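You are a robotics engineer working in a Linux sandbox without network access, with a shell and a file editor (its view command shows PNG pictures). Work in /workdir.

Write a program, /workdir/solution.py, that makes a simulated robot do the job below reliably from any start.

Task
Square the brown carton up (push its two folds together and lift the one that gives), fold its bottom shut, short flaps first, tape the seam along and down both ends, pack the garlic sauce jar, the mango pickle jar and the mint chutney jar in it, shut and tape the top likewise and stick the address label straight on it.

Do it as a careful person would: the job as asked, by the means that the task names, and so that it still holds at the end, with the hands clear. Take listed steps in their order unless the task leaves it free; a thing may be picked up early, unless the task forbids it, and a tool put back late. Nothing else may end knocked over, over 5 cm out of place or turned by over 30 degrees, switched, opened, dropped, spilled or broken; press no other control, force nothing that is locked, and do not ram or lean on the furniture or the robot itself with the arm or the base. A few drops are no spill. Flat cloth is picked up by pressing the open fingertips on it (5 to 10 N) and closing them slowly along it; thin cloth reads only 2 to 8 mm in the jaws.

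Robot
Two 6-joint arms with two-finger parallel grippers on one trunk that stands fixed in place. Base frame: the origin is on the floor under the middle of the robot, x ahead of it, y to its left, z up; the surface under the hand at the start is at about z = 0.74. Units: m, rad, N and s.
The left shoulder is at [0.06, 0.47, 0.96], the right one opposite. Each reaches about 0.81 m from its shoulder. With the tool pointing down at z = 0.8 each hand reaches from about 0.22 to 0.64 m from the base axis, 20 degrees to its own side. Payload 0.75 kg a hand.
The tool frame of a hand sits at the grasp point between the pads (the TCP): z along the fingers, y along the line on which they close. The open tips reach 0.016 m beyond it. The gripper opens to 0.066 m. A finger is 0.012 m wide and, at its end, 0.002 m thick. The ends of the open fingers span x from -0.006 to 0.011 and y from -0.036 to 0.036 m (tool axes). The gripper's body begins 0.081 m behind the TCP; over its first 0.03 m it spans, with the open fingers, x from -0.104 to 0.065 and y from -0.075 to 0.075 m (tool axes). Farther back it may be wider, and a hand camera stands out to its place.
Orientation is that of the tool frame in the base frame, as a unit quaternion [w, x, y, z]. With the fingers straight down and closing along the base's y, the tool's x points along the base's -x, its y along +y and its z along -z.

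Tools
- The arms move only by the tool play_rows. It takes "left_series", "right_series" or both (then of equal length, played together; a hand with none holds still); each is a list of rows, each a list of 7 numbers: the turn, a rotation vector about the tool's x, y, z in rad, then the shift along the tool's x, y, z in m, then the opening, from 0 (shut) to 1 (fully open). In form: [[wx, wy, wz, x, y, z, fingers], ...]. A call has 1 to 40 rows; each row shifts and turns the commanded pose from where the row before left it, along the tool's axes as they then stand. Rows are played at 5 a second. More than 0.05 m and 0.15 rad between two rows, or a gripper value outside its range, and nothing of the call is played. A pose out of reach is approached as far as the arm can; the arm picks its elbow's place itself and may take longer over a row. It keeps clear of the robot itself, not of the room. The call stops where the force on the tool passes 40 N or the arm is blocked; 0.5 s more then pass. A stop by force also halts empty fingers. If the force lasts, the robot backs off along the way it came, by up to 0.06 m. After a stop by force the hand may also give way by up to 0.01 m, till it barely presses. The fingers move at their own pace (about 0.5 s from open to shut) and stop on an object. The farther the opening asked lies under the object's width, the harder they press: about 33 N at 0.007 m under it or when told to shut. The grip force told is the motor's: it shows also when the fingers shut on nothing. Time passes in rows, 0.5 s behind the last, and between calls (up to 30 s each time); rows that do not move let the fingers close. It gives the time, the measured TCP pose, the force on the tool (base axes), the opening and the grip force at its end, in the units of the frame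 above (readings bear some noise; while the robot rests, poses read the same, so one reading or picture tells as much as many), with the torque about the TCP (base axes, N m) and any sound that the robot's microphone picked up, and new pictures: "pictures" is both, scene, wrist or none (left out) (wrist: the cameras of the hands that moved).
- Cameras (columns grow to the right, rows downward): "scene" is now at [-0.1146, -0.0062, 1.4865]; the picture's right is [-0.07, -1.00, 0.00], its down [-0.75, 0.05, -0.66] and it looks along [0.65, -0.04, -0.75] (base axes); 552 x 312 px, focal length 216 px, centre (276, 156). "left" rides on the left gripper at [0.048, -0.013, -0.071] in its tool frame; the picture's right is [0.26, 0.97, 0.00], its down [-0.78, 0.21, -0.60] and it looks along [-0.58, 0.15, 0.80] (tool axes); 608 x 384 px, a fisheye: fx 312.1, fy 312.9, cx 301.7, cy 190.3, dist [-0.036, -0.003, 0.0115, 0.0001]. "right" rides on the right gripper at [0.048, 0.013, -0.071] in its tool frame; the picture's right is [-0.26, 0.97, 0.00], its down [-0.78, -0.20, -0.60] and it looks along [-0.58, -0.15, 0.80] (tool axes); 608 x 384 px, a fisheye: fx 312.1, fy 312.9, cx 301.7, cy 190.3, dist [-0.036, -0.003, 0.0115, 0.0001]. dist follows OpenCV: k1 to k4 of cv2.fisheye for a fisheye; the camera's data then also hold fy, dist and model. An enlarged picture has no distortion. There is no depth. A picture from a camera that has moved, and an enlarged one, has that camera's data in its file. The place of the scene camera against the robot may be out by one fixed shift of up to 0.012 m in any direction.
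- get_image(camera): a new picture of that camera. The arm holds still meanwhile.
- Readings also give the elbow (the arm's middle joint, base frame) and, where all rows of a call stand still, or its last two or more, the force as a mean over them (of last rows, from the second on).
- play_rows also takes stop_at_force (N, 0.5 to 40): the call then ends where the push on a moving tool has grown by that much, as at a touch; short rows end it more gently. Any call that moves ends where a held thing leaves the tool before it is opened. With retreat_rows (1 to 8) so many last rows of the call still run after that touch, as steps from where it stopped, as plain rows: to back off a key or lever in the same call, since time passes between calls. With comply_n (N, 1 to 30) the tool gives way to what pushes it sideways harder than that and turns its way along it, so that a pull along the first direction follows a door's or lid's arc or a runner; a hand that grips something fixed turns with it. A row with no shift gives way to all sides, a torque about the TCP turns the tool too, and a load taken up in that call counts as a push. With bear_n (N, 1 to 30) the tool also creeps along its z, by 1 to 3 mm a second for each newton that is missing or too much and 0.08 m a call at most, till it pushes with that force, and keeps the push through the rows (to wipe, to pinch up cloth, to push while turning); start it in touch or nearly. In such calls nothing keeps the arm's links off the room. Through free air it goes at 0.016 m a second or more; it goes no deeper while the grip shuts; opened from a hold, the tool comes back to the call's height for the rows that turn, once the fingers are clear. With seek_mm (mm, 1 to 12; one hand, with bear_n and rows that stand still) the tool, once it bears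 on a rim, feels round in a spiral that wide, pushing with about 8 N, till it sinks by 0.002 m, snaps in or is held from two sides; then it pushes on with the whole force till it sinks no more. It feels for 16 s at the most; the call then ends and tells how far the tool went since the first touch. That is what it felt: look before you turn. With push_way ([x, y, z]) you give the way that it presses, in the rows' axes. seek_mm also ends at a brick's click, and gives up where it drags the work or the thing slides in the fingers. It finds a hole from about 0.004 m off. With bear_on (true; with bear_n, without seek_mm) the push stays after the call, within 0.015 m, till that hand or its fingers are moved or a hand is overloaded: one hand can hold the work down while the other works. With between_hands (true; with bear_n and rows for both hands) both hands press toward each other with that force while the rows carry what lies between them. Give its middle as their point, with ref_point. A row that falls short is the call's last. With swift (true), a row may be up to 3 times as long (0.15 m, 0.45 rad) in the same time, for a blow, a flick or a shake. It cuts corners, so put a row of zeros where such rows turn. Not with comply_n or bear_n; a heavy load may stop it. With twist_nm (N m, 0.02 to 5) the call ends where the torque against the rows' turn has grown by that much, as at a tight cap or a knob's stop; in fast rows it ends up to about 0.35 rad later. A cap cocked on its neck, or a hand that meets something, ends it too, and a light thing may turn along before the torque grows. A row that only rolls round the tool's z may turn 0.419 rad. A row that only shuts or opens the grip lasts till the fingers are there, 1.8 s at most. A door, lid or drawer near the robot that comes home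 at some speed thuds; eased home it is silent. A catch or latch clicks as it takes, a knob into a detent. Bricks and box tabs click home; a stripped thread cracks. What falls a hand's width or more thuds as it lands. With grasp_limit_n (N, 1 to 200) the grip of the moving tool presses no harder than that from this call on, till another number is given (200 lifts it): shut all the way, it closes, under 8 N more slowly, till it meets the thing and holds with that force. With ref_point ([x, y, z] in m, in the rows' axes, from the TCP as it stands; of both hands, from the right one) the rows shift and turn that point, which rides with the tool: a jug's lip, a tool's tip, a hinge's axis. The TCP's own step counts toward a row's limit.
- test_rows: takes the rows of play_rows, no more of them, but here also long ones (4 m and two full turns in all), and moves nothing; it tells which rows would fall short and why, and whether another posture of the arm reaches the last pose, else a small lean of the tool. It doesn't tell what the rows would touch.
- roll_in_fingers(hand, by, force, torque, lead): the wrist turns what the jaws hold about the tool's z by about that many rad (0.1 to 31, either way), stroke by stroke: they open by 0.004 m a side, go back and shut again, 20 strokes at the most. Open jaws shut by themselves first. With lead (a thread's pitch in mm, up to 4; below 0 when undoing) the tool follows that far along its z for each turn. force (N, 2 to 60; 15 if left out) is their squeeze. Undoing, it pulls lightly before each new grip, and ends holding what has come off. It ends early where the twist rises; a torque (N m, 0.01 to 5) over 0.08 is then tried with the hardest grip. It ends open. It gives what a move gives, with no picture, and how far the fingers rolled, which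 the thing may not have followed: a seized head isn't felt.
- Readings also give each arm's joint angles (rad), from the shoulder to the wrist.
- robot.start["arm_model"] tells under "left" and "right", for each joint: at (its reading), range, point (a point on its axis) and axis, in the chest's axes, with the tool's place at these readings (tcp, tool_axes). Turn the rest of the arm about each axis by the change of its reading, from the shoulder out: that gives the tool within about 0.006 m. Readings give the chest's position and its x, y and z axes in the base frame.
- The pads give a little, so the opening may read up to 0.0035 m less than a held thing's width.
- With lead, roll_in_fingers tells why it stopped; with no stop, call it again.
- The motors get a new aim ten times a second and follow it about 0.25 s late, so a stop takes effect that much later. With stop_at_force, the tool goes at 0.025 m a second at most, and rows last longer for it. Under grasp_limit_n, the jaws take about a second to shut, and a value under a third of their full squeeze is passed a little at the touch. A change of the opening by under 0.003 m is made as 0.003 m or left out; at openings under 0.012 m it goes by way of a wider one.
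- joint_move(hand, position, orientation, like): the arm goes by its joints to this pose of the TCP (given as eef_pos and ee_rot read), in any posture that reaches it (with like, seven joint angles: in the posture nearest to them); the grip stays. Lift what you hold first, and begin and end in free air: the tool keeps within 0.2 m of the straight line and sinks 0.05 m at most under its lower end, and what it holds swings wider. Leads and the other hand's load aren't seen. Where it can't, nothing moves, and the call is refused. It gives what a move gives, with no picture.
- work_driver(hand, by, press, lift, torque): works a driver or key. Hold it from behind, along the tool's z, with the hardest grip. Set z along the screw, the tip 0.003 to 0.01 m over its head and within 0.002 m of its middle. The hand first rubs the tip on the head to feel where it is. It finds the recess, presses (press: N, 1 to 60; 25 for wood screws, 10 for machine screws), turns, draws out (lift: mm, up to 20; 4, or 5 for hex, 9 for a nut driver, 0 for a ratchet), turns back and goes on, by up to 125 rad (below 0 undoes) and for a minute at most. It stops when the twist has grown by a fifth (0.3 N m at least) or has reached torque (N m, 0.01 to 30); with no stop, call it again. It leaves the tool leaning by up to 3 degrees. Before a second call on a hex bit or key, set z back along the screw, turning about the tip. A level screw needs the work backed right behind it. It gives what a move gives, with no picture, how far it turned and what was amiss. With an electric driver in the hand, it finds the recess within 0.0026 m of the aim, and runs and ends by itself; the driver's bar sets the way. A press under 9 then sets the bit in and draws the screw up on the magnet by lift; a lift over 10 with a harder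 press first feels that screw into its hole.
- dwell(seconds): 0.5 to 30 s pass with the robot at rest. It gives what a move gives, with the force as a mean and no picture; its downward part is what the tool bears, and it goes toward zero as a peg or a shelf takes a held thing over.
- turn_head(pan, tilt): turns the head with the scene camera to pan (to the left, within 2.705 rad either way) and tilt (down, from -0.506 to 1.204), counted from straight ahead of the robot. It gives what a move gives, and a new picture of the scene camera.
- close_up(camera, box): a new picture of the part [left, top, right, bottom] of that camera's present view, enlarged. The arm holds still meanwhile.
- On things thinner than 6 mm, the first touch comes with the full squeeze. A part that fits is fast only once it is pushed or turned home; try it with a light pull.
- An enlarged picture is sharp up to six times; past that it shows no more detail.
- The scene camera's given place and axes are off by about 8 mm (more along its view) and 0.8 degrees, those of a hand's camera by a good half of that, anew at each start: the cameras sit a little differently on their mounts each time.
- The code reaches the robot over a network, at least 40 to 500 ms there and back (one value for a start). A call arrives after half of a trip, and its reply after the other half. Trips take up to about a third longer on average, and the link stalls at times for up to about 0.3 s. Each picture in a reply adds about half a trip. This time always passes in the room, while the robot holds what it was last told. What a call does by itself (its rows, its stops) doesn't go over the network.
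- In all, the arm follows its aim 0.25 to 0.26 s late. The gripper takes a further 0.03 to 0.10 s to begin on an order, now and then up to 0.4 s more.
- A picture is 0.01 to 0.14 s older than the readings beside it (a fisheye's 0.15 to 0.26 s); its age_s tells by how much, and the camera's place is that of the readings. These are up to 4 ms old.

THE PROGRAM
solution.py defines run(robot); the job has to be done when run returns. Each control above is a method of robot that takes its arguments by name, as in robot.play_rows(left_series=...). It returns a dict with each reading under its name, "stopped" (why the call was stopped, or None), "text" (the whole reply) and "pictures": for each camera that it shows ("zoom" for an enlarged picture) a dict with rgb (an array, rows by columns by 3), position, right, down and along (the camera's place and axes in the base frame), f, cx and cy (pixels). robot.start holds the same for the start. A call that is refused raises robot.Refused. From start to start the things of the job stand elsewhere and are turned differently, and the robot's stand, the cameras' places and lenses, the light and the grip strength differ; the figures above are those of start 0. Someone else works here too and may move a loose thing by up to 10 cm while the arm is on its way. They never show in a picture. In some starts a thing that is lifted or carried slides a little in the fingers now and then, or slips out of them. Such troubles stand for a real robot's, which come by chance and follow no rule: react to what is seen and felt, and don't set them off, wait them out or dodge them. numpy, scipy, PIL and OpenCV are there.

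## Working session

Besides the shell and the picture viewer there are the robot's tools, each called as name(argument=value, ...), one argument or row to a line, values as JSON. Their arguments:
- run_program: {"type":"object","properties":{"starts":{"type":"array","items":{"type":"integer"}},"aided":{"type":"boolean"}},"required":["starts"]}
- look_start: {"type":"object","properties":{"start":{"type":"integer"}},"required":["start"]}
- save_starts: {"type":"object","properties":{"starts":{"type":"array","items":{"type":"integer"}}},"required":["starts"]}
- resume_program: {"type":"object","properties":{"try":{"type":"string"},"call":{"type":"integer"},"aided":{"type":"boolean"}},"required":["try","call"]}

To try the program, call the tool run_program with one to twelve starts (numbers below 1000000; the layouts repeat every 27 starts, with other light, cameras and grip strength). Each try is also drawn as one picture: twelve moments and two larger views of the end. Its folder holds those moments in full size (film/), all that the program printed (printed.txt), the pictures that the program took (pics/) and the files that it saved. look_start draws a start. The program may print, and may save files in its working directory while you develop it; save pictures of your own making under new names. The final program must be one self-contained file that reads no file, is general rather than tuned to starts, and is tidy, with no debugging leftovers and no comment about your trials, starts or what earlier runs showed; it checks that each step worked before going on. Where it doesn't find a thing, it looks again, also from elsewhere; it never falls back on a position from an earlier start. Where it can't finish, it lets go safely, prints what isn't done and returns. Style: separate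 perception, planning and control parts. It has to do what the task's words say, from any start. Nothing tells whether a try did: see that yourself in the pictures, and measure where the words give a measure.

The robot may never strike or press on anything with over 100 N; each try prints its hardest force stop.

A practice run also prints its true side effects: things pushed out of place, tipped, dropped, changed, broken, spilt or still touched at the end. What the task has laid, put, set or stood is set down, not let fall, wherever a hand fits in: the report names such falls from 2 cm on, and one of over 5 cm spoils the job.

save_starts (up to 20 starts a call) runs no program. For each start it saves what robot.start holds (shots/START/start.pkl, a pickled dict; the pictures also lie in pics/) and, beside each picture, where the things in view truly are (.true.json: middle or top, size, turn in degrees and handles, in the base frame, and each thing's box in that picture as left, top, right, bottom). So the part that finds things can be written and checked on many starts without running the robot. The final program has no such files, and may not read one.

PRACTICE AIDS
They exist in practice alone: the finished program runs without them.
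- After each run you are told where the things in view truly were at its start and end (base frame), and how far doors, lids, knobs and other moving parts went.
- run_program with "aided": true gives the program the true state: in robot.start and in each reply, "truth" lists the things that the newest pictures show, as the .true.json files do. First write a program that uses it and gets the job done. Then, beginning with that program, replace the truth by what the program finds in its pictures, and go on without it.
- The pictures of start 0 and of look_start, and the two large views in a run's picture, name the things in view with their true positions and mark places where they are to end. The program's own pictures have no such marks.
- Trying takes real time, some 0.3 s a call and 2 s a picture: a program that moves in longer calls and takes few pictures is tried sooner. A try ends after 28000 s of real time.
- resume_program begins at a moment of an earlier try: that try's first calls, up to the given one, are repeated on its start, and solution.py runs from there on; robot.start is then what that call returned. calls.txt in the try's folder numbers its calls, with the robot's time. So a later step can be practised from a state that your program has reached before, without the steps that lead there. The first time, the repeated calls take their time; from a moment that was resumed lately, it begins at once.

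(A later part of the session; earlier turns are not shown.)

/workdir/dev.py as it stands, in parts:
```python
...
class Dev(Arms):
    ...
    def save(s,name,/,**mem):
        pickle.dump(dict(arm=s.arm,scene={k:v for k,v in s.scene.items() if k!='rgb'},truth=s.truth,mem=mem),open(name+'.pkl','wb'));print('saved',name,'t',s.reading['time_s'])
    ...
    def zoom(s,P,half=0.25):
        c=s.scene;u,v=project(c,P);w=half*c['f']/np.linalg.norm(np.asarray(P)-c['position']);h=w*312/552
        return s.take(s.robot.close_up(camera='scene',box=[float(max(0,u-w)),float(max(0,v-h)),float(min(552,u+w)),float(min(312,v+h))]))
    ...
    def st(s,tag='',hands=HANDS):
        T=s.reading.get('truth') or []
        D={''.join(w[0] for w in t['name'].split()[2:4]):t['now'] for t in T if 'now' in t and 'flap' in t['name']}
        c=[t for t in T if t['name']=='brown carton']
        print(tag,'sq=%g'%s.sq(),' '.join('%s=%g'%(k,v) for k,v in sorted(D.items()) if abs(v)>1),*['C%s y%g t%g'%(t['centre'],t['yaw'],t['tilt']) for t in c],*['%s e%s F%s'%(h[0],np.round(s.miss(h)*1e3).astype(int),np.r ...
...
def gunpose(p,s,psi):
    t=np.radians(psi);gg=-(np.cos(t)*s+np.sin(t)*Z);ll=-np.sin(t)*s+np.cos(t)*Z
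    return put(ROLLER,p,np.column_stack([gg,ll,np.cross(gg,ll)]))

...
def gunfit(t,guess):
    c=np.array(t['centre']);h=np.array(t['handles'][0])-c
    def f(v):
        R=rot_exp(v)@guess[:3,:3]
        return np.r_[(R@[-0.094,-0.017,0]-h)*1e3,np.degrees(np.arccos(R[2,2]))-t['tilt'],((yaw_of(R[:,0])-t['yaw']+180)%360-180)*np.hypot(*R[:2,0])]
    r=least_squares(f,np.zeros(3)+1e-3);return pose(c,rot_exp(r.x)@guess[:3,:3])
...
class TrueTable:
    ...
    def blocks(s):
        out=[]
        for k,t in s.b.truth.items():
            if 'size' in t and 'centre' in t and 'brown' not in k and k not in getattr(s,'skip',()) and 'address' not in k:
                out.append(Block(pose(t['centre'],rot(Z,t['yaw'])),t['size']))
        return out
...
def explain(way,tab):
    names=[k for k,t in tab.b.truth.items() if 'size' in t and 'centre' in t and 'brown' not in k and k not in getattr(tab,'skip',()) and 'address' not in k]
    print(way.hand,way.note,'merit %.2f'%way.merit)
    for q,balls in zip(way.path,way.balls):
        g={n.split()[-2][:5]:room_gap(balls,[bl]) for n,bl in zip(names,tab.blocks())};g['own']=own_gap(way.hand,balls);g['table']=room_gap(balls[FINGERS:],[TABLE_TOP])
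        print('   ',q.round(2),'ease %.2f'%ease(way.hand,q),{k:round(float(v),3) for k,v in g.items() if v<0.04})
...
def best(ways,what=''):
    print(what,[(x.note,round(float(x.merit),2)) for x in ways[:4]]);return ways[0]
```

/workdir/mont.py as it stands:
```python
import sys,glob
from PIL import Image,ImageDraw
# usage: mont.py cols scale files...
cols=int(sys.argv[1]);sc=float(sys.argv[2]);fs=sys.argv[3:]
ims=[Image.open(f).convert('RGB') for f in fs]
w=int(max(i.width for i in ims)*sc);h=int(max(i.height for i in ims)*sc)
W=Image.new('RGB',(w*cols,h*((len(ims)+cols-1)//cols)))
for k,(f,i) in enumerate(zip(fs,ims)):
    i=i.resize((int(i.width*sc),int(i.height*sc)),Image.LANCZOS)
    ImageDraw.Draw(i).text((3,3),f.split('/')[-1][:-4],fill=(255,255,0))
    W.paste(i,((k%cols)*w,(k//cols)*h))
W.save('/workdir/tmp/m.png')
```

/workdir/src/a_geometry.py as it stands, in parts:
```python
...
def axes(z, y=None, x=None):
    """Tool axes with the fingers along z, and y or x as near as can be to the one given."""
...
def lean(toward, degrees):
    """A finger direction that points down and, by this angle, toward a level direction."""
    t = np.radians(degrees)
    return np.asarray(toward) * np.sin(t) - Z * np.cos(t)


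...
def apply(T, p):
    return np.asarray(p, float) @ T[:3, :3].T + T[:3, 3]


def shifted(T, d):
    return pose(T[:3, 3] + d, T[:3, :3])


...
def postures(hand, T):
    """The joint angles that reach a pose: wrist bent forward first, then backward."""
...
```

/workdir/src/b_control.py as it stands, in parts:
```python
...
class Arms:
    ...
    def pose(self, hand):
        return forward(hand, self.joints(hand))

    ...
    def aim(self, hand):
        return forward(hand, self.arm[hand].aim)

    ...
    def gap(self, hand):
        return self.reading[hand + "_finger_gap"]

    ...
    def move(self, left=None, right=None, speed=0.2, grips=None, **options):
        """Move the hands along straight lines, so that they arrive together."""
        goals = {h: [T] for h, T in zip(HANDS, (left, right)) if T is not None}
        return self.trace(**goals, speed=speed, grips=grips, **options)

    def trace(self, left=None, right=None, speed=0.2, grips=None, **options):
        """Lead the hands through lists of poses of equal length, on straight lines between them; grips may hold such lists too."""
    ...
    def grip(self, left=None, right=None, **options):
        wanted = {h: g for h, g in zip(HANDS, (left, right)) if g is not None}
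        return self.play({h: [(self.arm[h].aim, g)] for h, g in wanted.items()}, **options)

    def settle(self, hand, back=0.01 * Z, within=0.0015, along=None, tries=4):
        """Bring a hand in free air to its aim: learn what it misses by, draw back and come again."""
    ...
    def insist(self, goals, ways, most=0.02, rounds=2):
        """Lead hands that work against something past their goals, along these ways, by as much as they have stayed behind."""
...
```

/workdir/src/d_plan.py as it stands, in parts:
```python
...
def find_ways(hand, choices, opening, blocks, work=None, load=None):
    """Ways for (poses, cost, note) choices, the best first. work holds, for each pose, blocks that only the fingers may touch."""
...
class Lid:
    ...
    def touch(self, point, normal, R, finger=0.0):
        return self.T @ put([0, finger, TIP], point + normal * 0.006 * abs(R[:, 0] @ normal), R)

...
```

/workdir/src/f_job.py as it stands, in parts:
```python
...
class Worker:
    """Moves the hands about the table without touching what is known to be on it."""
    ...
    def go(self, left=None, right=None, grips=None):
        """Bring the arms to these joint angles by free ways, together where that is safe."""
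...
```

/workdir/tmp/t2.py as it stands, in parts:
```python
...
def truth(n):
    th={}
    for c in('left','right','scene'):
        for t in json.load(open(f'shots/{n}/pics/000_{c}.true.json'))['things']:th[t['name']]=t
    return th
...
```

```bash
cd /workdir && cat src/e_see.py src/f_job.py dev.py solution.py
```

```text
from d_plan import *

# ======================================================================
# Perception: pictures
# ======================================================================


class View:
    """A picture and the camera that took it. Colours are told by their tint: log red/green and green/blue against the table's."""

    def __init__(self, picture, T=None, table_tint=None):
        self.rgb = np.asarray(picture["rgb"])
        self.given = pose(picture["position"], Rotation.from_matrix(
            np.column_stack([picture["right"], picture["down"], picture["along"]])).as_matrix())
        self.T = self.given if T is None else T
        self.f = np.array([picture["f"], picture.get("fy") or picture["f"]])
        self.centre = np.array([picture["cx"], picture["cy"]]) - 0.5
        self.dist = picture["dist"] if picture.get("model") == "fisheye" else None
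        self.log = np.log(cv2.GaussianBlur(self.rgb.astype(np.float32), (0, 0), 0.7) + 6)
        ratios = self.log[..., :2] - self.log[..., 1:]
        if table_tint is None:
            lit = ratios[(self.log[..., 1] > 4.2) & (ratios[..., 1] > -0.05)]
            table_tint = np.median(lit[lit[:, 0] <= np.percentile(lit[:, 0], 12)], axis=0)
        self.table_tint = table_tint
        self.tint = ratios - table_tint
        self.brown = np.clip((self.tint.sum(axis=2) - 0.03) / 0.49, 0, 1)

    def _bend(self, t):
        k, s = self.dist, t * t
        return 1 + s * (k[0] + s * (k[1] + s * (k[2] + s * k[3])))

    def project(self, points, T=None):
        T = self.T if T is None else T
        p = (np.asarray(points, float) - T[:3, 3]) @ T[:3, :3]
        if self.dist is None:
            return self.centre + self.f * p[..., :2] / np.maximum(p[..., 2:], 1e-3)
        r = np.linalg.norm(p[..., :2], axis=-1, keepdims=True) + 1e-12
        t = np.arctan2(r, p[..., 2:])
        return self.centre + self.f * p[..., :2] * t * self._bend(np.minimum(t, 1.5)) / r

    def rays(self, pixels):
        v = (np.asarray(pixels, float) - self.centre) / self.f
        z = np.ones_like(v[..., :1])
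        if self.dist is not None:
            t = d = np.linalg.norm(v, axis=-1, keepdims=True) + 1e-12
            for _ in range(6):
                t = d / self._bend(t)
            v, z = v / d * np.sin(t), np.cos(t)
        return np.concatenate([v, z], -1) @ self.T[:3, :3].T

    def on_level(self, pixels, height):
        v = self.rays(pixels)
        return self.T[:3, 3] + v * (height - self.T[2, 3]) / np.minimum(v[..., 2:], -1e-3)

    def inside(self, pixels, margin=2):
        return ((pixels >= margin) & (pixels < np.array(self.rgb.shape[1::-1]) - 1 - margin)).all(axis=-1)

    def sample(self, image, pixels):
        grid = pixels.astype(np.float32)
        return cv2.remap(image, grid[..., 0], grid[..., 1], cv2.INTER_LINEAR, borderMode=cv2.BORDER_CONSTANT)


# ======================================================================
# Perception: fitting the carton's panels to pictures
# ======================================================================

def edge_samples(halves, step=0.012):
    """Points on the edges of boxes: the box, the point and the edge's direction in its axes."""
    owner, points, ways = [], [], []
    for i, half in enumerate(halves):
        for axis, s, t in itertools.product(range(3), (-1, 1), (-1, 1)):
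            n = int(2 * half[axis] / step)
            if n:
                p = np.tile(half * np.roll([0, s, t], axis), (n, 1))
                p[:, axis] = half[axis] * (2 * (np.arange(n) + 0.5) / n - 1)
                owner += [i] * n
                points.append(p)
                ways.append(np.tile(np.eye(3)[axis], (n, 1)))
    return np.array(owner), np.vstack(points), np.vstack(ways)


def placed(poses, owner, points):
    return np.einsum("nij,nj->ni", poses[owner, :3, :3], points) + poses[owner, :3, 3]


def first_hits(origin, rays, poses, halves):
    """How far each ray goes till it meets a box (infinite if it meets none), and which."""
    start = np.einsum("bji,bj->bi", poses[:, :3, :3], origin - poses[:, :3, 3])[:, None]
    way = rays @ poses[:, :3, :3] + 1e-12
    a, b = (-halves[:, None] - start) / way, (halves[:, None] - start) / way
    near, far = np.minimum(a, b).max(axis=2), np.maximum(a, b).min(axis=2)
    near = np.where((near <= far) & (near > 0), near, np.inf)
    return near.min(axis=0), near.argmin(axis=0)


def match_outline(view, poses, halves, samples, reach):
    """Points on the model's outline, the picture's normals there, and where brown ends along them."""
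    owner, points, ways = samples
    world = placed(poses, owner, points)
    pixels = view.project(world)
    tangent = view.project(placed(poses, owner, points + 0.001 * ways)) - pixels
    normal = tangent[:, ::-1] * [1, -1] / (np.linalg.norm(tangent, axis=1, keepdims=True) + 1e-9)
    solid = [np.isfinite(first_hits(view.T[:3, 3], view.rays(pixels + k * normal), poses, halves)[0]) for k in (-0.3, 0.3, -4, 4)]
    keep = (solid[0] != solid[1]) & (solid[0] == solid[2]) & (solid[1] == solid[3]) & view.inside(pixels)
    normal *= np.where(solid[0], 1, -1)[:, None]
    keep = np.flatnonzero(keep)
    if not len(keep):
        return keep, np.zeros((0, 2)), np.zeros(0), 0
    steps = np.arange(-reach - 4, reach + 5)
    line = pixels[keep, None] + steps[:, None] * normal[keep, None]
    brown, light = view.sample(view.brown, line), view.sample(view.log[..., 1], line)
    seen = view.inside(line)
    fall = brown[:, 2:-6] + brown[:, 3:-5] - brown[:, 5:-3] - brown[:, 6:-2]
    good = (brown[:, :-8] > 0.7) & (brown[:, 8:] < 0.5) & (light[:, 8:] > light[:, :-8] - 0.6) & (light[:, 8:] > 3.9)
    score = fall * (good & seen[:, :-8] & seen[:, 8:]) * (1 - 0.5 * np.abs(steps[4:-4]) / reach)
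    best, row = np.clip(score.argmax(axis=1), 1, 2 * reach - 1), np.arange(len(keep))
    before, peak, after = (fall[row, best + k] for k in (-1, 0, 1))
    offset = best - reach + np.clip((after - before) / (2 * np.maximum(2 * peak - before - after, 1e-3)), -1, 1)
    found = score[row, best] > 0.3
    return keep[found], normal[keep[found]], ((pixels[keep] * normal[keep]).sum(axis=1) + offset)[found], len(keep)


def gauss_newton(misfit, x, rounds=3):
    """Lessen misfit(x), which gives errors that may hold outliers and errors that are sure, both in standard deviations."""
    for _ in range(rounds):
        loose, sure = misfit(x)
        errors = np.r_[loose, sure]
        slopes = np.column_stack([(np.concatenate(misfit(x + d)) - errors) / 1e-3 for d in np.eye(len(x)) * 1e-3])
        weight = np.r_[1 / (1 + (loose / 2) ** 2), np.ones(len(sure))]
        normal = slopes.T @ (slopes * weight[:, None])
        x = x - np.linalg.solve(normal, slopes.T @ (weight * errors))
    return x, normal


def fit_outline(views, build, count, reaches):
    """Fit count numbers, each about 0 +- 1, so that build's panels and camera poses match the views. Also the share that matches."""
    x = np.zeros(count)
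    samples = edge_samples(build(x)[1])
    for reach in reaches:
        poses, halves, cameras = build(x)
        matches = []
        for view, T in zip(views, cameras):
            view.T = T
            matches.append(match_outline(view, poses, halves, samples, reach))

        def misfit(x):
            poses, _, cameras = build(x)
            errors = [(view.project(placed(poses, samples[0][i], samples[1][i]), T) * normal).sum(axis=1) - goal
                      for view, T, (i, normal, goal, _) in zip(views, cameras, matches)]
            return np.concatenate(errors) / max(reach / 4, 0.7), x

        x, normal = gauss_newton(misfit, x)
    for view, T in zip(views, build(x)[2]):
        view.T = T
    return x, normal, misfit(x)[0] * max(reach / 4, 0.7), matches


def nudged(T, x):
    """A pose shifted by the first three numbers and turned about its origin by the last three."""
    return pose(T[:3, 3] + x[:3], rot_exp(x[3:6]) @ T[:3, :3])


def lying_flat(middle, yaw, square=2.0):
    """The pose of the carton when it lies on its front wall."""
    return pose([middle[0], middle[1], TABLE + CARD + HINGE_SHORT / 2 * np.sin(np.radians(square))], rot(Z, yaw) @ rot(X, -90))
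from b_control import *
from d_plan import *

# ======================================================================
# The job
# ======================================================================

HOME = {"left": pose([0.25, 0.42, 1.08], axes(lean(X, 10), x=-X)), "right": pose([0.25, -0.42, 1.08], axes(lean(X, 10), x=-X))}
OTHER = {"left": "right", "right": "left"}


class Worker:
    """Moves the hands about the table without touching what is known to be on it."""

    def __init__(self, arms, table):
        self.arms, self.table = arms, table
        self.load = {h: None for h in HANDS}

    def balls(self, hand, q=None, opening=None):
        arm = self.arms.arm[hand]
        return arm_balls(hand, arm.aim if q is None else q, arm.opening if opening is None else opening, self.load[hand])

    def go(self, left=None, right=None, grips=None):
        """Bring the arms to these joint angles by free ways, together where that is safe."""
        goals = {h: q for h, q in zip(HANDS, (left, right)) if q is not None}
        grips = {h: (grips or {}).get(h, self.arms.arm[h].opening) for h in HANDS}
        wide = {h: max(grips[h], self.arms.arm[h].opening) for h in HANDS}
        blocks = self.table.blocks() + self.table.carton_blocks() + [TABLE_TOP]
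        for order in itertools.permutations(goals):
            where, routes = {h: self.arms.arm[h].aim for h in HANDS}, {}
            try:
                for h in order:
                    other = self.balls(OTHER[h], where[OTHER[h]], wide[OTHER[h]])

                    def gap(q):
                        balls = self.balls(h, q, wide[h])
                        return min(room_gap(balls, blocks), own_gap(h, balls), ball_gap(balls, other))

                    routes[h] = find_route(where[h], goals[h], gap)
                    where[h] = goals[h]
                break
            except Trouble:
                routes = None
        if routes is None:
            raise Trouble("there is no free way for the arms")
        swept = [np.vstack([self.balls(h, q, wide[h]) for a, b in zip([self.arms.arm[h].aim] + r, r) for q in between(a, b, 0.2)])
                 for h, r in routes.items()]
        turns = [routes] if len(routes) == 2 and ball_gap(*swept) > 0.02 else [{h: r} for h, r in routes.items()]
        for turn in turns:
            if not self.arms.swing(**turn, grips=grips):
                raise Trouble("an arm was stopped on its way")

    def home(self, *hands):
        self.go(**{h: postures(h, HOME[h])[0] for h in hands or HANDS})

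    def carry(self, start, end, roll, bottom, top):
        """Squeeze the carton between the hands by its short walls, roll it and set it down."""
        arms = self.arms
        path = turning_path(start, end, roll, bottom, top)
        left, right = plan_squeeze(path, bottom, top, self.table.blocks(), 0.012)
        print("carry", left.note, left.merit, right.note, right.merit)
        self.go(left.path[0], right.path[0], grips={"left": 0.0, "right": 1.0})
        arms.trace(left.poses[1:3], right.poses[1:3], speed=0.05)
        arms.st("squeezed")
        arms.trace(left.poses[3:-3], right.poses[3:-3], speed=0.12)
        arms.st("rolled")
        arms.move(shifted(left.poses[-3], -0.003 * Z), shifted(right.poses[-3], -0.003 * Z), speed=0.05)
        arms.st("down")
        arms.trace(left.poses[-2:], right.poses[-2:], speed=0.05)
        arms.st("free")
import sys,time,pickle
sys.path.insert(0,'/workdir/src')
from b_control import *
from lib import project,ray,hit
np.set_printoptions(precision=4,suppress=True,linewidth=170)
class Dev(Arms):
    def __init__(s,robot,state=None):
        s.truth={};s.scene=robot.start.get('pictures',{}).get('scene');s.take(robot.start);s.ncall=0
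        if state is None: Arms.__init__(s,robot)
        else:
            s.robot=robot;s.halted=None;d=pickle.load(open(state,'rb'));s.arm=d['arm'];s.scene=d['scene'];s.truth={**d['truth'],**s.truth};s.mem=d.get('mem')
            for h in HANDS:
                if not hasattr(s.arm[h],'zero'):s.arm[h].zero=np.zeros(6)
    def take(s,r):
        for t in r.get('truth') or []: s.truth[t['name']]=t
        if 'left_eef_pos' in r: s.reading=r
        ex=[l for l in r.get('text','').split('\n') if l and not l.startswith(('time_s','left_','right_','chest','head pan','stops so far','left joints','right joints','stopped','truth','picture','Picture'))]
        if ex and getattr(s,'verbose',True) and 'left_eef_pos' in r and r is not getattr(getattr(s,'robot',None),'start',r):print('NOTE',[e[:160] for e in ex][:3])
        return r
    def save(s,name,/,**mem):
        pickle.dump(dict(arm=s.arm,scene={k:v for k,v in s.scene.items() if k!='rgb'},truth=s.truth,mem=mem),open(name+'.pkl','wb'));print('saved',name,'t',s.reading['time_s'])
    def play(s,paths,**kw):
        ok=Arms.play(s,paths,**kw)
        if not ok:print('HALTED',s.halted[:150])
        return ok
    def zoom(s,P,half=0.25):
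        c=s.scene;u,v=project(c,P);w=half*c['f']/np.linalg.norm(np.asarray(P)-c['position']);h=w*312/552
        return s.take(s.robot.close_up(camera='scene',box=[float(max(0,u-w)),float(max(0,v-h)),float(min(552,u+w)),float(min(312,v+h))]))
    def pic(s,cam): return s.take(s.robot.get_image(camera=cam))['pictures'][cam]
    def sq(s):
        for t in s.reading.get('truth') or []:
            if t['name'] in('brown carton left wall','brown carton right wall'):return t['now']
            if t['name']=='brown carton back wall':return 180-t['now']
        return -1
    def st(s,tag='',hands=HANDS):
        T=s.reading.get('truth') or []
        D={''.join(w[0] for w in t['name'].split()[2:4]):t['now'] for t in T if 'now' in t and 'flap' in t['name']}
        c=[t for t in T if t['name']=='brown carton']
        print(tag,'sq=%g'%s.sq(),' '.join('%s=%g'%(k,v) for k,v in sorted(D.items()) if abs(v)>1),*['C%s y%g t%g'%(t['centre'],t['yaw'],t['tilt']) for t in c],*['%s e%s F%s'%(h[0],np.round(s.miss(h)*1e3).astype(int),np.round(s.reading[h+'_wrist_force']).astype(int)) for h in hands])
    def cframe(s):
        c=s.truth['brown carton'];C=np.array(c['centre']);C[2]=0.74;u=heading(c['yaw']);return C,u,np.cross(Z,u)
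    def goto(s,left=None,right=None,grips=None):
        return s.swing(**{h:[postures(h,T)[0]] for h,T in zip(HANDS,(left,right)) if T is not None},grips=grips)
def campose(h,pos,tgt,near=None):
    m=1 if h=='right' else -1
    Rt=np.column_stack([unit([-0.26*m,0.97,0]),unit([-0.78,-0.2*m,-0.6]),unit([-0.58,-0.15*m,0.8])])
    al=unit(np.asarray(tgt)-pos);best=None
    for k in range(0,360,10):
        dn=rot(al,k)@unit(np.cross(al,[0.3,0.9,0.1]));Rw=np.column_stack([np.cross(dn,al),dn,al])
        U,_,V=np.linalg.svd(Rw@Rt.T);T=put([0.048,0.013*m,-0.071],pos,U@V)
        for q in postures(h,T)[:1]:
            if within_limits(q,0.1):
                c=T[2,2]+0.1*abs(q[5])+0.1*abs(q[3])
                if best is None or c<best[0]:best=(c,T)
def best_posture(h,poses):
    best=None
    for q0 in postures(h,poses[0]):
        q=q0;m=9
        for T in poses:
            q=inverse(h,T,q)
            if q is None:m=-9;break
            m=min(m,(q-JOINT_LOW).min(),(JOINT_HIGH-q).min(),abs(q[4])-0.1)
        if best is None or m>best[0]:best=(m,q0)
    return best
ROLLER=np.array([0.1415,-0.0505,0])
def gunpose(p,s,psi):
    t=np.radians(psi);gg=-(np.cos(t)*s+np.sin(t)*Z);ll=-np.sin(t)*s+np.cos(t)*Z
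    return put(ROLLER,p,np.column_stack([gg,ll,np.cross(gg,ll)]))

def wzoom(b,h,P,half):
    c=b.pic(h);u,v=project(c,P);w=max(40,half*c['f']/np.linalg.norm(np.asarray(P)-c['position']));hh=w*0.7
    return b.robot.close_up(camera=h,box=[float(max(0,u-w)),float(max(0,v-hh)),float(min(608,u+w)),float(min(384,v+hh))])
def gunfit(t,guess):
    c=np.array(t['centre']);h=np.array(t['handles'][0])-c
    def f(v):
        R=rot_exp(v)@guess[:3,:3]
        return np.r_[(R@[-0.094,-0.017,0]-h)*1e3,np.degrees(np.arccos(R[2,2]))-t['tilt'],((yaw_of(R[:,0])-t['yaw']+180)%360-180)*np.hypot(*R[:2,0])]
    r=least_squares(f,np.zeros(3)+1e-3);return pose(c,rot_exp(r.x)@guess[:3,:3])
from f_job import *
class TrueTable:
    def __init__(s,b):s.b=b;s.ends=(FLAP,FLAP);s.K=None
    def blocks(s):
        out=[]
        for k,t in s.b.truth.items():
            if 'size' in t and 'centre' in t and 'brown' not in k and k not in getattr(s,'skip',()) and 'address' not in k:
                out.append(Block(pose(t['centre'],rot(Z,t['yaw'])),t['size']))
        return out
    def carton_blocks(s):return [] if s.K is None else [carton_block(s.K,*s.ends)]
    def find(s):
        T=s.b.truth;now={t['name'] for t in s.b.reading.get('truth') or []}
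        g=lambda n:np.array(T['brown carton '+n]['centre'])
        s.K=carton_pose(s.b);return s.K
def carton_pose(b,quiet=False):
    """Fit the tube's pose to whatever parts the newest truth lists."""
    L={t['name'][13:]:t for t in b.reading['truth'] if t['name'].startswith('brown carton') and 'inside' not in t['name']}
    th=np.radians(b.sq());e=np.array([np.cos(th),-np.sin(th),0])*0.07
    mid={'':np.array([0,0.0018,0])-e,'front':np.array([0,0.0018,0])-e,'back':e-[0,0.0018,0],'left':np.array([-0.1068,0,0]),'right':np.array([0.1068,0,0])}
    M=[];P=[]
    for n,t in L.items():
        w=n.split()
        if not w or w[1]=='wall':M.append(mid[w[0] if w else '']);P.append(t['centre'])
        else:M.append(mid[w[0]]+Z*0.0505*(1 if w[1]=='top' else -1));P.append(t['pivot'])
    M=np.array(M);P=np.array(P);U,S,V=np.linalg.svd((P-P.mean(0)).T@(M-M.mean(0)));R=U@np.diag([1,1,np.linalg.det(U@V)])@V
    K=pose(P.mean(0)-R@M.mean(0),R)
    if not quiet:print('K',K[:3,3],'yaw %.1f'%yaw_of(K[:3,0]),'z',K[:3,2],'n',len(M),'res %.4f'%np.abs(apply(K,M)-P).max())
    return K
def explain(way,tab):
    names=[k for k,t in tab.b.truth.items() if 'size' in t and 'centre' in t and 'brown' not in k and k not in getattr(tab,'skip',()) and 'address' not in k]
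    print(way.hand,way.note,'merit %.2f'%way.merit)
    for q,balls in zip(way.path,way.balls):
        g={n.split()[-2][:5]:room_gap(balls,[bl]) for n,bl in zip(names,tab.blocks())};g['own']=own_gap(way.hand,balls);g['table']=room_gap(balls[FINGERS:],[TABLE_TOP])
        print('   ',q.round(2),'ease %.2f'%ease(way.hand,q),{k:round(float(v),3) for k,v in g.items() if v<0.04})
from e_see import *
def draw(v,poses,halves,scale=1,col=(0,0,255)):
    im=cv2.resize(v.rgb,None,fx=scale,fy=scale,interpolation=cv2.INTER_CUBIC).copy();o,p,w=edge_samples(halves,0.004);W=placed(poses,o,p);d=W-v.T[:3,3];n=np.linalg.norm(d,axis=1)
    vis=first_hits(v.T[:3,3],d/n[:,None],poses,halves)[0]>n-0.001
    for x,y in ((v.project(W[vis])+0.5)*scale-0.5).round().astype(int):
        if 0<=x<im.shape[1] and 0<=y<im.shape[0]:im[y,x]=col
    return im
def show(ims,cols,name='/workdir/tmp/m.png'):
    H=max(i.shape[0] for i in ims);W=max(i.shape[1] for i in ims);ims=[np.pad(i,((0,H-i.shape[0]),(0,W-i.shape[1]),(0,0))) for i in ims];ims+=[ims[0]*0]*(-len(ims)%cols)
    cv2.imwrite(name,np.vstack([np.hstack(ims[i:i+cols]) for i in range(0,len(ims),cols)])[...,::-1])
def truth_of(n):
    import json
    th={}
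    for c in('left','right','scene'):
        for t in json.load(open(f'/workdir/shots/{n}/pics/000_{c}.true.json'))['things']:th[t['name']]=t
    return th

ZERO0={'left':np.radians([-0.1,-0.3,0.3,-0.4,0.1,-2.0]),'right':np.radians([-1.7,-0.6,0.5,4.6,-0.2,-1.8])}
def cal0(b):
    for h in HANDS:b.set_zero(h,ZERO0[h])
def flap_tip(K,end,i,alpha,r,tilt,ysign=1,off=0.0):
    """open fingertips on the outer face of a flap folded by alpha"""
    out=K[:3,:3]@[Y,X,-Y,-X][i];up=end*K[:3,2];t=np.radians(alpha)
    hinge=K[:3,3]+up*(HALF[2]-CARD*(i%2))+out*(HALF[1-i%2]-CARD/2)
    d=up*np.cos(t)-out*np.sin(t);n=out*np.cos(t)+up*np.sin(t)
    R=axes(lean(-out,tilt),x=ysign*out)
    return put([0,0,TIP],hinge+d*r+n*(CARD/2+0.006*abs(R[:,0]@n)+off),R)

def upright(b,quiet=False):
    K=carton_pose(b,quiet);y=yaw_of(K[:3,0]);return pose(K[:3,3],rot(Z,y))
def best(ways,what=''):
    print(what,[(x.note,round(float(x.merit),2)) for x in ways[:4]]);return ways[0]
import sys
sys.path.insert(0,'/workdir')
from dev import *
def run(robot):
    global upright
    if type(robot).__name__=='Fake':upright=lambda b:pose([0.4065,-0.073,0.861],rot(Z,-79))
    b=Dev(robot,'/workdir/runs/042_start0/stood.pkl');cal0(b);tab=TrueTable(b);w=Worker(b,tab)
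    tab.K=K=pose([0.4085,-0.0708,0.861],rot(Z,-80));lid=Lid(K);B=tab.blocks()
    def rep(t,z=True):
        if z:b.zoom(K[:3,3]+0.05*Z,0.22)
        b.take(robot.dwell(seconds=0.5));b.st(t)
    A=[0,15,30,45,60,75,90,102]
    work=[lid.blocks([0,a,0,a]) for a in [0]+A]
    ways={h:find_ways(h,[(lid.fold(s,A,0*Y,f),0,f) for f in(1,-1)],0.8,B,work) for h,s in(('left',LEFT),('right',RIGHT))}
    l,r=pair_ways(ways['left'],ways['right'])
    w.go(l.path[0],r.path[0],grips={'left':0.8,'right':0.8})
    b.trace(l.poses[1:],r.poses[1:],speed=0.06);rep('shorts')
    b.trace(l.poses[-2:-5:-1],r.poses[-2:-5:-1]);b.move(*[shifted(x.poses[-4],0.08*Z) for x in(l,r)]);rep('up')
    tab.K=K=upright(b);lids={'right':Lid(K),'left':Lid(K@pose([0,0,0],rot(Z,180)))}
    ways={h:[] for h in HANDS}
    for h,lid in lids.items():
        for f in(1,-1):
            for t in(33,38):
                P,G,TH=lid.hook(f,t);ways[h]+=find_ways(h,[(P,0,(f,t))],G,B,[lid.blocks([a,60 if i<2 else 90,a,90]) for i,a in enumerate(TH)])
        ways[h].sort(key=lambda w:-w.merit);best(ways[h],h)
    l,r=pair_ways(ways['left'],ways['right'])
    w.go(l.path[0],r.path[0],grips={'left':1.0,'right':1.0})
    for h in HANDS:b.settle(h)
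    for i in range(1,9):
        b.trace(l.poses[i:i+1],r.poses[i:i+1],grips={'left':l.grips[i:i+1],'right':r.grips[i:i+1]},speed=0.05);rep(i,i in(2,8))
        if i==5:
            print(b.insist({'left':l.poses[5],'right':r.poses[5]},{'left':K[:3,1],'right':-K[:3,1]}));rep('insist');b.save('hooked')
    tab.K=K=upright(b);lids={'right':Lid(K),'left':Lid(K@pose([0,0,0],rot(Z,180)))}
    ways={h:[] for h in HANDS}
    for h,lid in lids.items():
        for f,t,y in itertools.product((1,-1),(35,45),(15,30)):
            P,TH=lid.shut(f,t,y);ways[h]+=find_ways(h,[(P,0,(f,t,y))],0.0,B,[lid.blocks([a,90,a,90]) for a in TH])
        ways[h].sort(key=lambda w:-w.merit);best(ways[h],h)
    l,r=pair_ways(ways['left'],ways['right'])
    w.go(l.path[0],r.path[0],grips={'left':0.0,'right':0.0})
    for h in HANDS:b.settle(h)
    for i in range(1,8):
        b.trace(l.poses[i:i+1],r.poses[i:i+1],speed=0.05);rep(i,i in(2,6,7))
    w.home();rep('home');upright(b)
    b.save('longs')
```

```bash
cd /workdir && cat runs/028_start0/solution.py; echo ------; cat runs/032_start0/solution.py; echo ------; cat tmp/reach.py; echo -----; cat fake.py; cat last.sh film.sh; ls runs/027_start0/pics runs/055_start0 runs/055_start0/pics
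```

```text
import sys
sys.path.insert(0,'/workdir')
from dev import *
def run(robot):
    b=Dev(robot)
    c=np.array([0.477,-0.486,0.767]);g=heading(16);l=np.cross(Z,g)
    G0=pose(c,np.column_stack([g,l,Z]))
    H=pose([-0.048,-0.017,-0.005],axes(lean(X,25),y=Y))
    b.goto(right=shifted(G0@H,0.12*Z),grips={'right':0.75})
    b.move(right=shifted(G0@H,0.02*Z));b.settle('right');b.move(right=G0@H,speed=0.05);b.st('at',['right']);b.pic('right')
    b.grip(right=0);print('gap',b.gap('right'),b.reading['right_grasp_force'])
    b.move(right=shifted(G0@H,0.12*Z),speed=0.1);b.st('lifted',['right']);print(b.truth.get('red tape gun'),b.joints('right')-b.arm['right'].aim);b.pic('right')
    b.move(right=shifted(G0@H,0.3*Z-0.05*X))
    s=heading(125);P=np.array([0.51,-0.23,0.753+0.012])
    gun=lambda p,psi:gunpose(p,s,psi)@H
    m,q=best_posture('right',[gun(P+0.12*Z,40),gun(P,50),gun(P+0.1*s,50),gun(P+0.1*s,90),gun(P+0.1*s,125)]);print(m,q,b.arm['right'].aim)
    for t in np.linspace(0,1,9):print(apply(forward('right',b.arm['right'].aim*(1-t)+q*t)@np.linalg.inv(H),ROLLER))
    b.swing(right=[q]);b.st('over',['right']);print(b.truth.get('red tape gun'));b.pic('right')
    b.move(right=gun(P+0.03*Z,50));b.settle('right');b.st('near',['right']);print(b.truth.get('red tape gun'),b.arm['right'].trim);b.zoom(P+0.08*Z,0.25);b.pic('right')
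    b.save('near',H=H,s=s,P=P)
------
import sys
sys.path.insert(0,'/workdir')
from dev import *
def run(robot):
    b=Dev(robot,'/workdir/runs/028_start0/near.pkl')
    H=pose([-0.048,-0.017,-0.005],axes(lean(X,39),y=Y))
    s=heading(140);P=np.array([0.50,-0.17,0.753+0.012])
    gun=lambda p,psi:gunpose(p,s,psi)@H
    T=campose('left',np.array([0.50,0.17,0.95]),P+0.04*s)
    b.move(right=gun(P+0.04*Z,45));b.goto(left=shifted(T,0.04*Z));b.move(left=T)
    def rep(tag,pic=True):
        nonlocal H
        b.st(tag,['right']);G=gunfit(b.truth['red tape gun'],b.pose('right')@np.linalg.inv(H));Hn=np.linalg.inv(G)@b.pose('right')
        print('    roller',apply(G,ROLLER),'axis',G[:3,2],'H',Hn[:3,3],Hn[:3,2],Hn[:3,1])
        if pic:wzoom(b,'left',P+0.03*s+0.03*Z,0.11)
        return Hn
    b.pic('left')
    for k in range(2):
        H=rep('over',False);b.move(right=gun(P+0.02*Z,45))
    b.move(right=gun(P-0.025*Z,45),speed=0.04);b.take(robot.dwell(seconds=2));rep('press')
    b.move(right=gun(P-0.025*Z+0.04*s,45),speed=0.04);rep('drag')
    b.move(right=gun(P+0.02*Z+0.04*s,45));rep('up')
    b.move(right=gun(P+0.02*Z,65));H=rep('over',False)
    b.move(right=gun(P-0.025*Z,65),speed=0.04);rep('press')
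    b.move(right=gun(P-0.025*Z+0.05*s,65),speed=0.04);rep('drag')
    b.move(right=gun(P+0.02*Z+0.05*s,45));rep('up')
------
import sys;sys.path.insert(0,'/workdir')
from dev import *
import itertools
ROLLER=np.array([0.1415,-0.0505,0])
def gun(p,s,psi):
    t=np.radians(psi);gg=-(np.cos(t)*s+np.sin(t)*Z);ll=-np.sin(t)*s+np.cos(t)*Z
    return put(ROLLER,p,np.column_stack([gg,ll,np.cross(gg,ll)]))
PATH=[(-0.14,-0.04,90),(-0.12,-0.04,90),(-0.12,0.012,85),(-0.06,0.012,70),(0.02,0.012,50),(0.12,0.012,25),(0.12,-0.05,20),(0.125,-0.05,40)]
def score(h,H,c,sg,tops=(0.914,0.852)):
    s=heading(sg);worst=[]
    for br in(0,1):
        D=0;lim=9;sing=9;ok=True;low=9
        for top in tops:
            q=None
            for a,up,psi in PATH:
                T=gun(np.array([c[0],c[1],top+up])+a*s,s,psi)@H
                if q is None:
                    P=postures(h,T);q=P[br] if P else None
                else:q=inverse(h,T,q)
                if q is None:ok=False;break
                e,w,_=links(h,q);D=max(D,np.linalg.norm(w-SHOULDER[h]));lim=min(lim,(q-JOINT_LOW).min(),(JOINT_HIGH-q).min());sing=min(sing,abs(q[4]))
                for P in(w,T[:3,3]):
                    if P[0]<0.27:low=min(low,P[2])
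            if not ok:break
        if ok:worst.append((min((0.58-D)*5,lim,sing-0.15,(low-0.92)*10),br,D,lim,sing,low))
    return max(worst) if worst else (-9,)
if __name__=='__main__':
  for h in HANDS:
    for beta,flip in itertools.product((0,25,50,130,180),(1,-1)):
        H=pose([-0.048,-0.017,-0.005],axes(lean(X,beta),y=flip*Y));res=[]
        for sg in range(-180,180,20):
            best=max((score(h,H,(x,y),sg),x,y) for x in(0.38,0.44,0.5) for y in(-0.2,-0.1,0.0,0.08))
            if best[0][0]>0.05:res.append('%d:%.2f(b%d %.2f,%.2f)'%(sg,best[0][0],best[0][1],best[1],best[2]))
        print(h,beta,flip,' '.join(res))
-----
"""Kinematic dry run of solution.py: python3 fake.py START [state.pkl]"""
import sys,pickle,json,runpy,os
sys.path.insert(0,'/workdir')
from dev import *
class Fake:
    class Refused(Exception):pass
    def __init__(s,n,state=None):
        s.start=pickle.load(open(f'/workdir/shots/{n}/start.pkl','rb'));s.pics=s.start['pictures'];s.t=0;s.calls=0
        th={}
        for c in('left','right','scene'):
            for t in json.load(open(f'/workdir/shots/{n}/pics/000_{c}.true.json'))['things']:th[t['name']]=t
        s.truth=list(th.values());s.start['truth']=s.truth
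        s.q={h:np.array(s.start[h+'_joint angles'])[[0,1,3,4,5,6]] for h in HANDS};s.g={h:1 for h in HANDS}
        s.T={h:forward(h,s.q[h]) for h in HANDS};s.way={h:np.zeros(6) for h in HANDS};s.m=dict(s.q)
        if state:
            d=pickle.load(open(state,'rb'));s.truth=list(d['truth'].values());s.start['truth']=s.truth
            for h in HANDS:
                a=d['arm'][h];s.T[h]=a.command;s.q[h]=inverse(h,a.command,a.aim);s.g[h]=a.opening;s.m[h]=a.aim-getattr(a,'zero',0)
            s.start={**s.start,**s.reply()}
    def reply(s,**k):
        r=dict(time_s=round(s.t,1),stopped=None,text='',pictures={},truth=s.truth);s.calls+=1
        for h in HANDS:
            T=forward(h,s.m[h]);x,y,z,w=Rotation.from_matrix(T[:3,:3]).as_quat()
            r.update({h+'_eef_pos':list(T[:3,3]),h+'_ee_rot':[w,x,y,z],h+'_wrist_force':[0,0,0],h+'_torque':[0,0,0],h+'_finger_gap':s.g[h]*JAW,h+'_grasp_force':0,h+'_joint angles':list(np.insert(s.m[h],2,0))})
        r.update(k);return r
    def play_rows(s,left_series=None,right_series=None,**k):
        for h,rows in zip(HANDS,(left_series,right_series)):
            for r in rows or []:
                assert len(rows)<=40 and np.linalg.norm(r[:3])<=0.15 and np.linalg.norm(r[3:6])<=0.05 and 0<=r[6]<=1,r
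                s.T[h]=s.T[h]@pose(r[3:6],rot_exp(r[:3]));q=inverse(h,s.T[h],s.q[h])
                assert within_limits(q,0),(h,q)
                if np.abs(q-s.q[h]).max()>0.6:print('JUMP',h,s.q[h],q)
                s.q[h]=q;s.g[h]=r[6];sag,band=joint_lag(h,q);s.m[h]=np.clip(s.m[h],q+sag-band,q+sag+band)
        s.t+=0.2*len(left_series or right_series)+0.7
        return s.reply()
    def joint_move(s,hand,position,orientation,like=None):
        w,x,y,z=orientation;s.T[hand]=pose(position,Rotation.from_quat([x,y,z,w]).as_matrix());s.q[hand]=inverse(hand,s.T[hand],np.array(like)[[0,1,3,4,5,6]]);s.t+=0.9;return s.reply()
    def dwell(s,seconds):s.t+=seconds;return s.reply()
    def get_image(s,camera):
        c=dict(s.pics[camera])
        if camera!='scene':
            T0=forward(camera,np.array(pickle.load(open('/workdir/shots/0/start.pkl','rb'))[camera+'_joint angles'])[[0,1,3,4,5,6]]);c=dict(pickle.load(open('/workdir/shots/0/start.pkl','rb'))['pictures'][camera]);D=forward(camera,s.m[camera])@np.linalg.inv(T0)
            c['position']=apply(D,c['position'])
            for k in('right','down','along'):c[k]=D[:3,:3]@c[k]
        return dict(pictures={camera:c},text='')
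    def close_up(s,camera,box):
        assert box[0]<box[2] and box[1]<box[3],box
        return dict(pictures={'zoom':s.get_image(camera)['pictures'][camera]},text='')
    def turn_head(s,pan,tilt):return s.reply(pictures={'scene':s.pics['scene']})
if __name__=='__main__':
    f=Fake(int(sys.argv[1]),sys.argv[2] if len(sys.argv)>2 else None);os.chdir('/workdir/tmp')
    runpy.run_path('/workdir/solution.py')['run'](f);print('dry run ok: t=%.0f calls=%d'%(f.t,f.calls))
#!/bin/bash
# last.sh cols scale [pattern] : montage of the newest run's pictures
d=$(ls -d /workdir/runs/* | sort | tail -1)
rm -f /workdir/tmp/m.png; python3 /workdir/mont.py $1 $2 $(ls $d/pics/*.png | grep -v /000_ | grep -E "${3:-.}")
#!/bin/bash
# film.sh [x0 y0 x1 y1 fractions] : crop of the twelve moments of the newest run
d=${D:-$(ls -d /workdir/runs/* | sort | tail -1)}
python3 - "$d" "$@" <<'P'
import sys,glob
from PIL import Image,ImageDraw
d=sys.argv[1];f=[float(v) for v in sys.argv[2:]] or [0.27,0.15,0.77,0.72]
fs=sorted(glob.glob(d+'/film/*.png'));ims=[Image.open(x).convert('RGB') for x in fs];W,H=ims[0].size
ims=[i.crop((int(f[0]*W),int(f[1]*H),int(f[2]*W),int(f[3]*H))) for i in ims];w=330;h=int(ims[0].height*w/ims[0].width)
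M=Image.new('RGB',(w*4,h*3))
for k,i in enumerate(ims):
    i=i.resize((w,h),Image.LANCZOS);ImageDraw.Draw(i).text((3,3),fs[k].split('/')[-1][:-4],fill=(255,255,0));M.paste(i,(k%4*w,k//4*h))
M.save('/workdir/tmp/m.png');print(W,H)
P
tail -1 $d/calls.txt
runs/027_start0/pics:
000_left.json
000_left.png
000_right.json
000_right.png
000_scene.json
000_scene.png
005_right.json
005_right.png
006_zoom.json
006_zoom.png
008_right.json
008_right.png
009_zoom.json
009_zoom.png
011_right.json
011_right.png
012_zoom.json
012_zoom.png
015_right.json
015_right.png
016_zoom.json
016_zoom.png
019_right.json
019_right.png
020_zoom.json
020_zoom.png
022_right.json
022_right.png
023_zoom.json
023_zoom.png

runs/055_start0:
calls.txt
film
film.png
hooked.pkl
longs.pkl
pics
printed.txt
solution.py

runs/055_start0/pics:
096_zoom.json
096_zoom.png
101_zoom.json
101_zoom.png
119_zoom.json
119_zoom.png
130_zoom.json
130_zoom.png
138_zoom.json
138_zoom.png
152_zoom.json
152_zoom.png
162_zoom.json
162_zoom.png
165_zoom.json
165_zoom.png
169_zoom.json
169_zoom.png
```

View /workdir/start0/pics/000_scene.png

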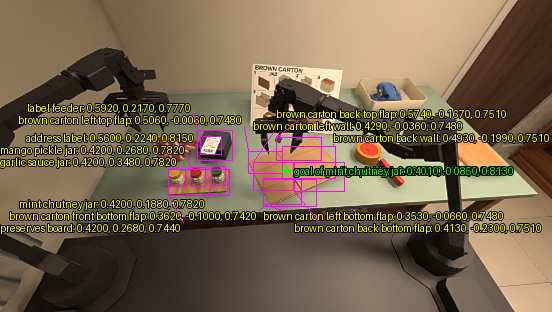

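```bash
cd /workdir && python3 mont.py 3 0.7 runs/027_start0/pics/0{05,08,11,15,19,22}_right.png && ls runs | tr '\n' ' '; ls pics tmp | head -80
```

```text
003_start0 004_start0 005_start0 006_start0 007_start0 008_start0 009_start0 010_start0 011_start0 012_start0 013_start0 014_start0 014_start1 015_start0 016_start0 017_start0 018_start0 018_start1 018_start2 019_start0 020_start0 021_start0 022_start0 023_start0 024_start0 025_start0 026_start0 027_start0 028_start0 029_start0 030_start0 031_start0 032_start0 033_start0 033_start3 034_start0 035_start0 036_start0 037_start0 038_start0 039_start0 040_start0 041_start0 042_start0 043_start0 044_start0 044_start12 044_start3 045_start0 046_start0 047_start0 048_start0 049_start0 050_start0 051_start0 052_start0 053_start0 054_start0 055_start0 pics:

tmp:
an.py
cal.pkl
cal.py
cal2.py
calfit.pkl
exp_pop.py
exp_vlift.py
far.pkl
fr.py
fr2.py
gp.py
h.py
hooked.pkl
laid.pkl
log.pkl
long.pkl
longs.pkl
m.png
m1.png
m2.png
near.pkl
reach.py
reach2.py
shorts.pkl
squared.pkl
stood.pkl
t1.py
t2.py
t3.py
t4.py
```

View /workdir/tmp/m.png

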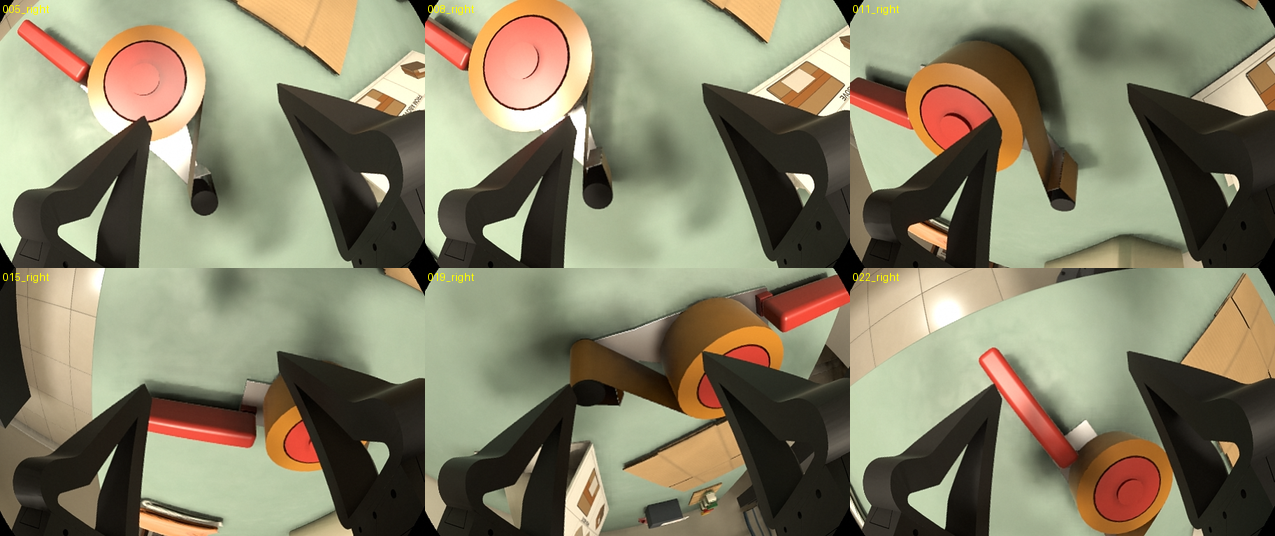

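```bash
cd /workdir
cat > solution.py <<'E'
import sys
sys.path.insert(0,'/workdir')
from dev import *
GUN=np.array([[0.035,0.008,0,0.058],[0.1415,-0.0505,0,0.028],[0.1,-0.03,0,0.035],[-0.09,-0.017,0,0.018],[-0.135,-0.017,0,0.018]])
def run(robot):
    fake=type(robot).__name__=='Fake'
    b=Dev(robot,'/workdir/runs/055_start0/longs.pkl');tab=TrueTable(b);w=Worker(b,tab);tab.skip=('red tape gun',)
    tab.K=K=pose([0.419,-0.0817,0.861],rot(Z,-95.9));lid=Lid(K);B=tab.blocks()
    def rep(t,z=True):
        if z:b.zoom(K[:3,3]+0.05*Z,0.22)
        b.st(t)
    G0=pose([0.477,-0.486,0.767],rot(Z,16))
    H=pose([-0.04,-0.017,-0.007],axes(lean(X,15),y=Y))
    w.go(right=postures('right',shifted(G0@H,0.12*Z))[0],grips={'right':0.75})
    b.move(right=shifted(G0@H,0.02*Z));b.settle('right');b.move(right=G0@H,speed=0.05);b.st('at',['right'])
    b.grip(right=0);print('gap',b.gap('right'),b.reading['right_grasp_force'])
    def refit():
        nonlocal H
        b.zoom(b.pose('right')[:3,3],0.25)
        if fake:return
        G=gunfit(b.truth['red tape gun'],b.pose('right')@np.linalg.inv(H));H=np.linalg.inv(G)@b.pose('right')
        print('H',H[:3,3],H[:3,2],H[:3,1],'beta %.1f'%np.degrees(np.arctan2(H[0,2],-H[2,2])))
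    refit()
    b.move(right=shifted(b.aim('right'),0.15*Z),speed=0.1);refit()
    s=-K[:3,0];c=np.r_[K[:2,3],0.911]
    gun=lambda a,up,psi:gunpose(c+a*s+up*Z,s,psi)@H
    w.load['right']=np.column_stack([apply(np.linalg.inv(H),GUN[:,:3]),GUN[:,3]])
    P=[gun(-0.17,0.02,90),gun(-0.14,-0.045,90),gun(-0.12,-0.045,90),gun(-0.12,0.012,90),gun(-0.06,0.012,90),gun(0.02,0.012,85)]
    r=best(find_ways('right',[(P,0,0)],0.3,B,None,w.load['right']),'gun');explain(r,tab)
    ways=[]
    for f,t,x in itertools.product((1,-1),(15,25),(-0.03,)):
        R=axes(lean(X,t),y=f*Y);ways+=find_ways('left',[([lid.touch(np.array([x,0,h]),Z,R) for h in(0.09,0.05,0.0)],0.01*t,(f,t,x))],1.0,B)
    l=best(sorted(ways,key=lambda w:-w.merit),'hold')
    w.go(right=r.path[0]);refit()
    w.go(left=l.path[0],grips={'left':1.0});b.settle('left');b.trace(left=l.poses[1:],speed=0.05);rep('held')
    print(b.insist({'left':l.poses[2]},{'left':-Z}));rep('insist')
    b.save('held',H=H)
E
python3 fake.py 0 runs/055_start0/longs.pkl 2>&1 | tail -30
```

```text
at sq=87.4 bb=46.9 bt=1.2 fb=44.7 lb=88.4 rb=88.5 C[0.348, -0.071, 0.861] y-96 t90 r e[-1  0  0] F[0 0 0]
gap 0.0 0
gun [(0, 1.0), (0, 1.0)]
right 0 merit 1.00
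    [ 0.93 -0.28  2.2  -1.48  0.98 -1.33] ease 0.69 {}
    [ 0.98 -0.09  2.25 -1.61  1.03 -1.04] ease 0.72 {}
    [ 1.01 -0.04  2.18 -1.58  1.05 -1.05] ease 0.74 {}
    [ 1.01 -0.13  2.07 -1.47  1.06 -1.29] ease 0.74 {}
    [ 1.09  0.04  1.87 -1.43  1.13 -1.31] ease 0.79 {}
    [ 1.17  0.34  1.45 -1.36  1.26 -1.51] ease 0.72 {}
hold []
Traceback (most recent call last):
  File "/workdir/fake.py", line 52, in <module>
    runpy.run_path('/workdir/solution.py')['run'](f);print('dry run ok: t=%.0f calls=%d'%(f.t,f.calls))
    ~~~~~~~~~~~~~~~~~~~~~~~~~~~~~~~~~~~~~~~~~~~~~^^^
  File "/workdir/solution.py", line 33, in run
    l=best(sorted(ways,key=lambda w:-w.merit),'hold')
  File "/workdir/dev.py", line 145, in best
    print(what,[(x.note,round(float(x.merit),2)) for x in ways[:4]]);return ways[0]
                                                                            ~~~~^^^
IndexError: list index out of range
```

```bash
cd /workdir && sed -i 's/itertools.product((1,-1),(15,25),(-0.03,))/itertools.product((1,-1),(25,30,35,40,45),(-0.03,))/' solution.py && python3 fake.py 0 runs/055_start0/longs.pkl 2>&1 | tail -12
```

```text
    [ 0.93 -0.28  2.2  -1.48  0.98 -1.33] ease 0.69 {}
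    [ 0.98 -0.09  2.25 -1.61  1.03 -1.04] ease 0.72 {}
    [ 1.01 -0.04  2.18 -1.58  1.05 -1.05] ease 0.74 {}
    [ 1.01 -0.13  2.07 -1.47  1.06 -1.29] ease 0.74 {}
    [ 1.09  0.04  1.87 -1.43  1.13 -1.31] ease 0.79 {}
    [ 1.17  0.34  1.45 -1.36  1.26 -1.51] ease 0.72 {}
hold [((1, 40, -0.03), 0.6), ((1, 40, -0.03), 0.6), ((-1, 40, -0.03), 0.6), ((-1, 40, -0.03), 0.6)]
held sq=87.4 bb=46.9 bt=1.2 fb=44.7 lb=88.4 rb=88.5 C[0.348, -0.071, 0.861] y-96 t90 l e[1 1 0] F[0 0 0] r e[0 0 1] F[0 0 0]
{'left': 0.0003341410968246139}
insist sq=87.4 bb=46.9 bt=1.2 fb=44.7 lb=88.4 rb=88.5 C[0.348, -0.071, 0.861] y-96 t90 l e[1 1 0] F[0 0 0] r e[0 0 1] F[0 0 0]
saved held t 25.9
dry run ok: t=26 calls=14
```

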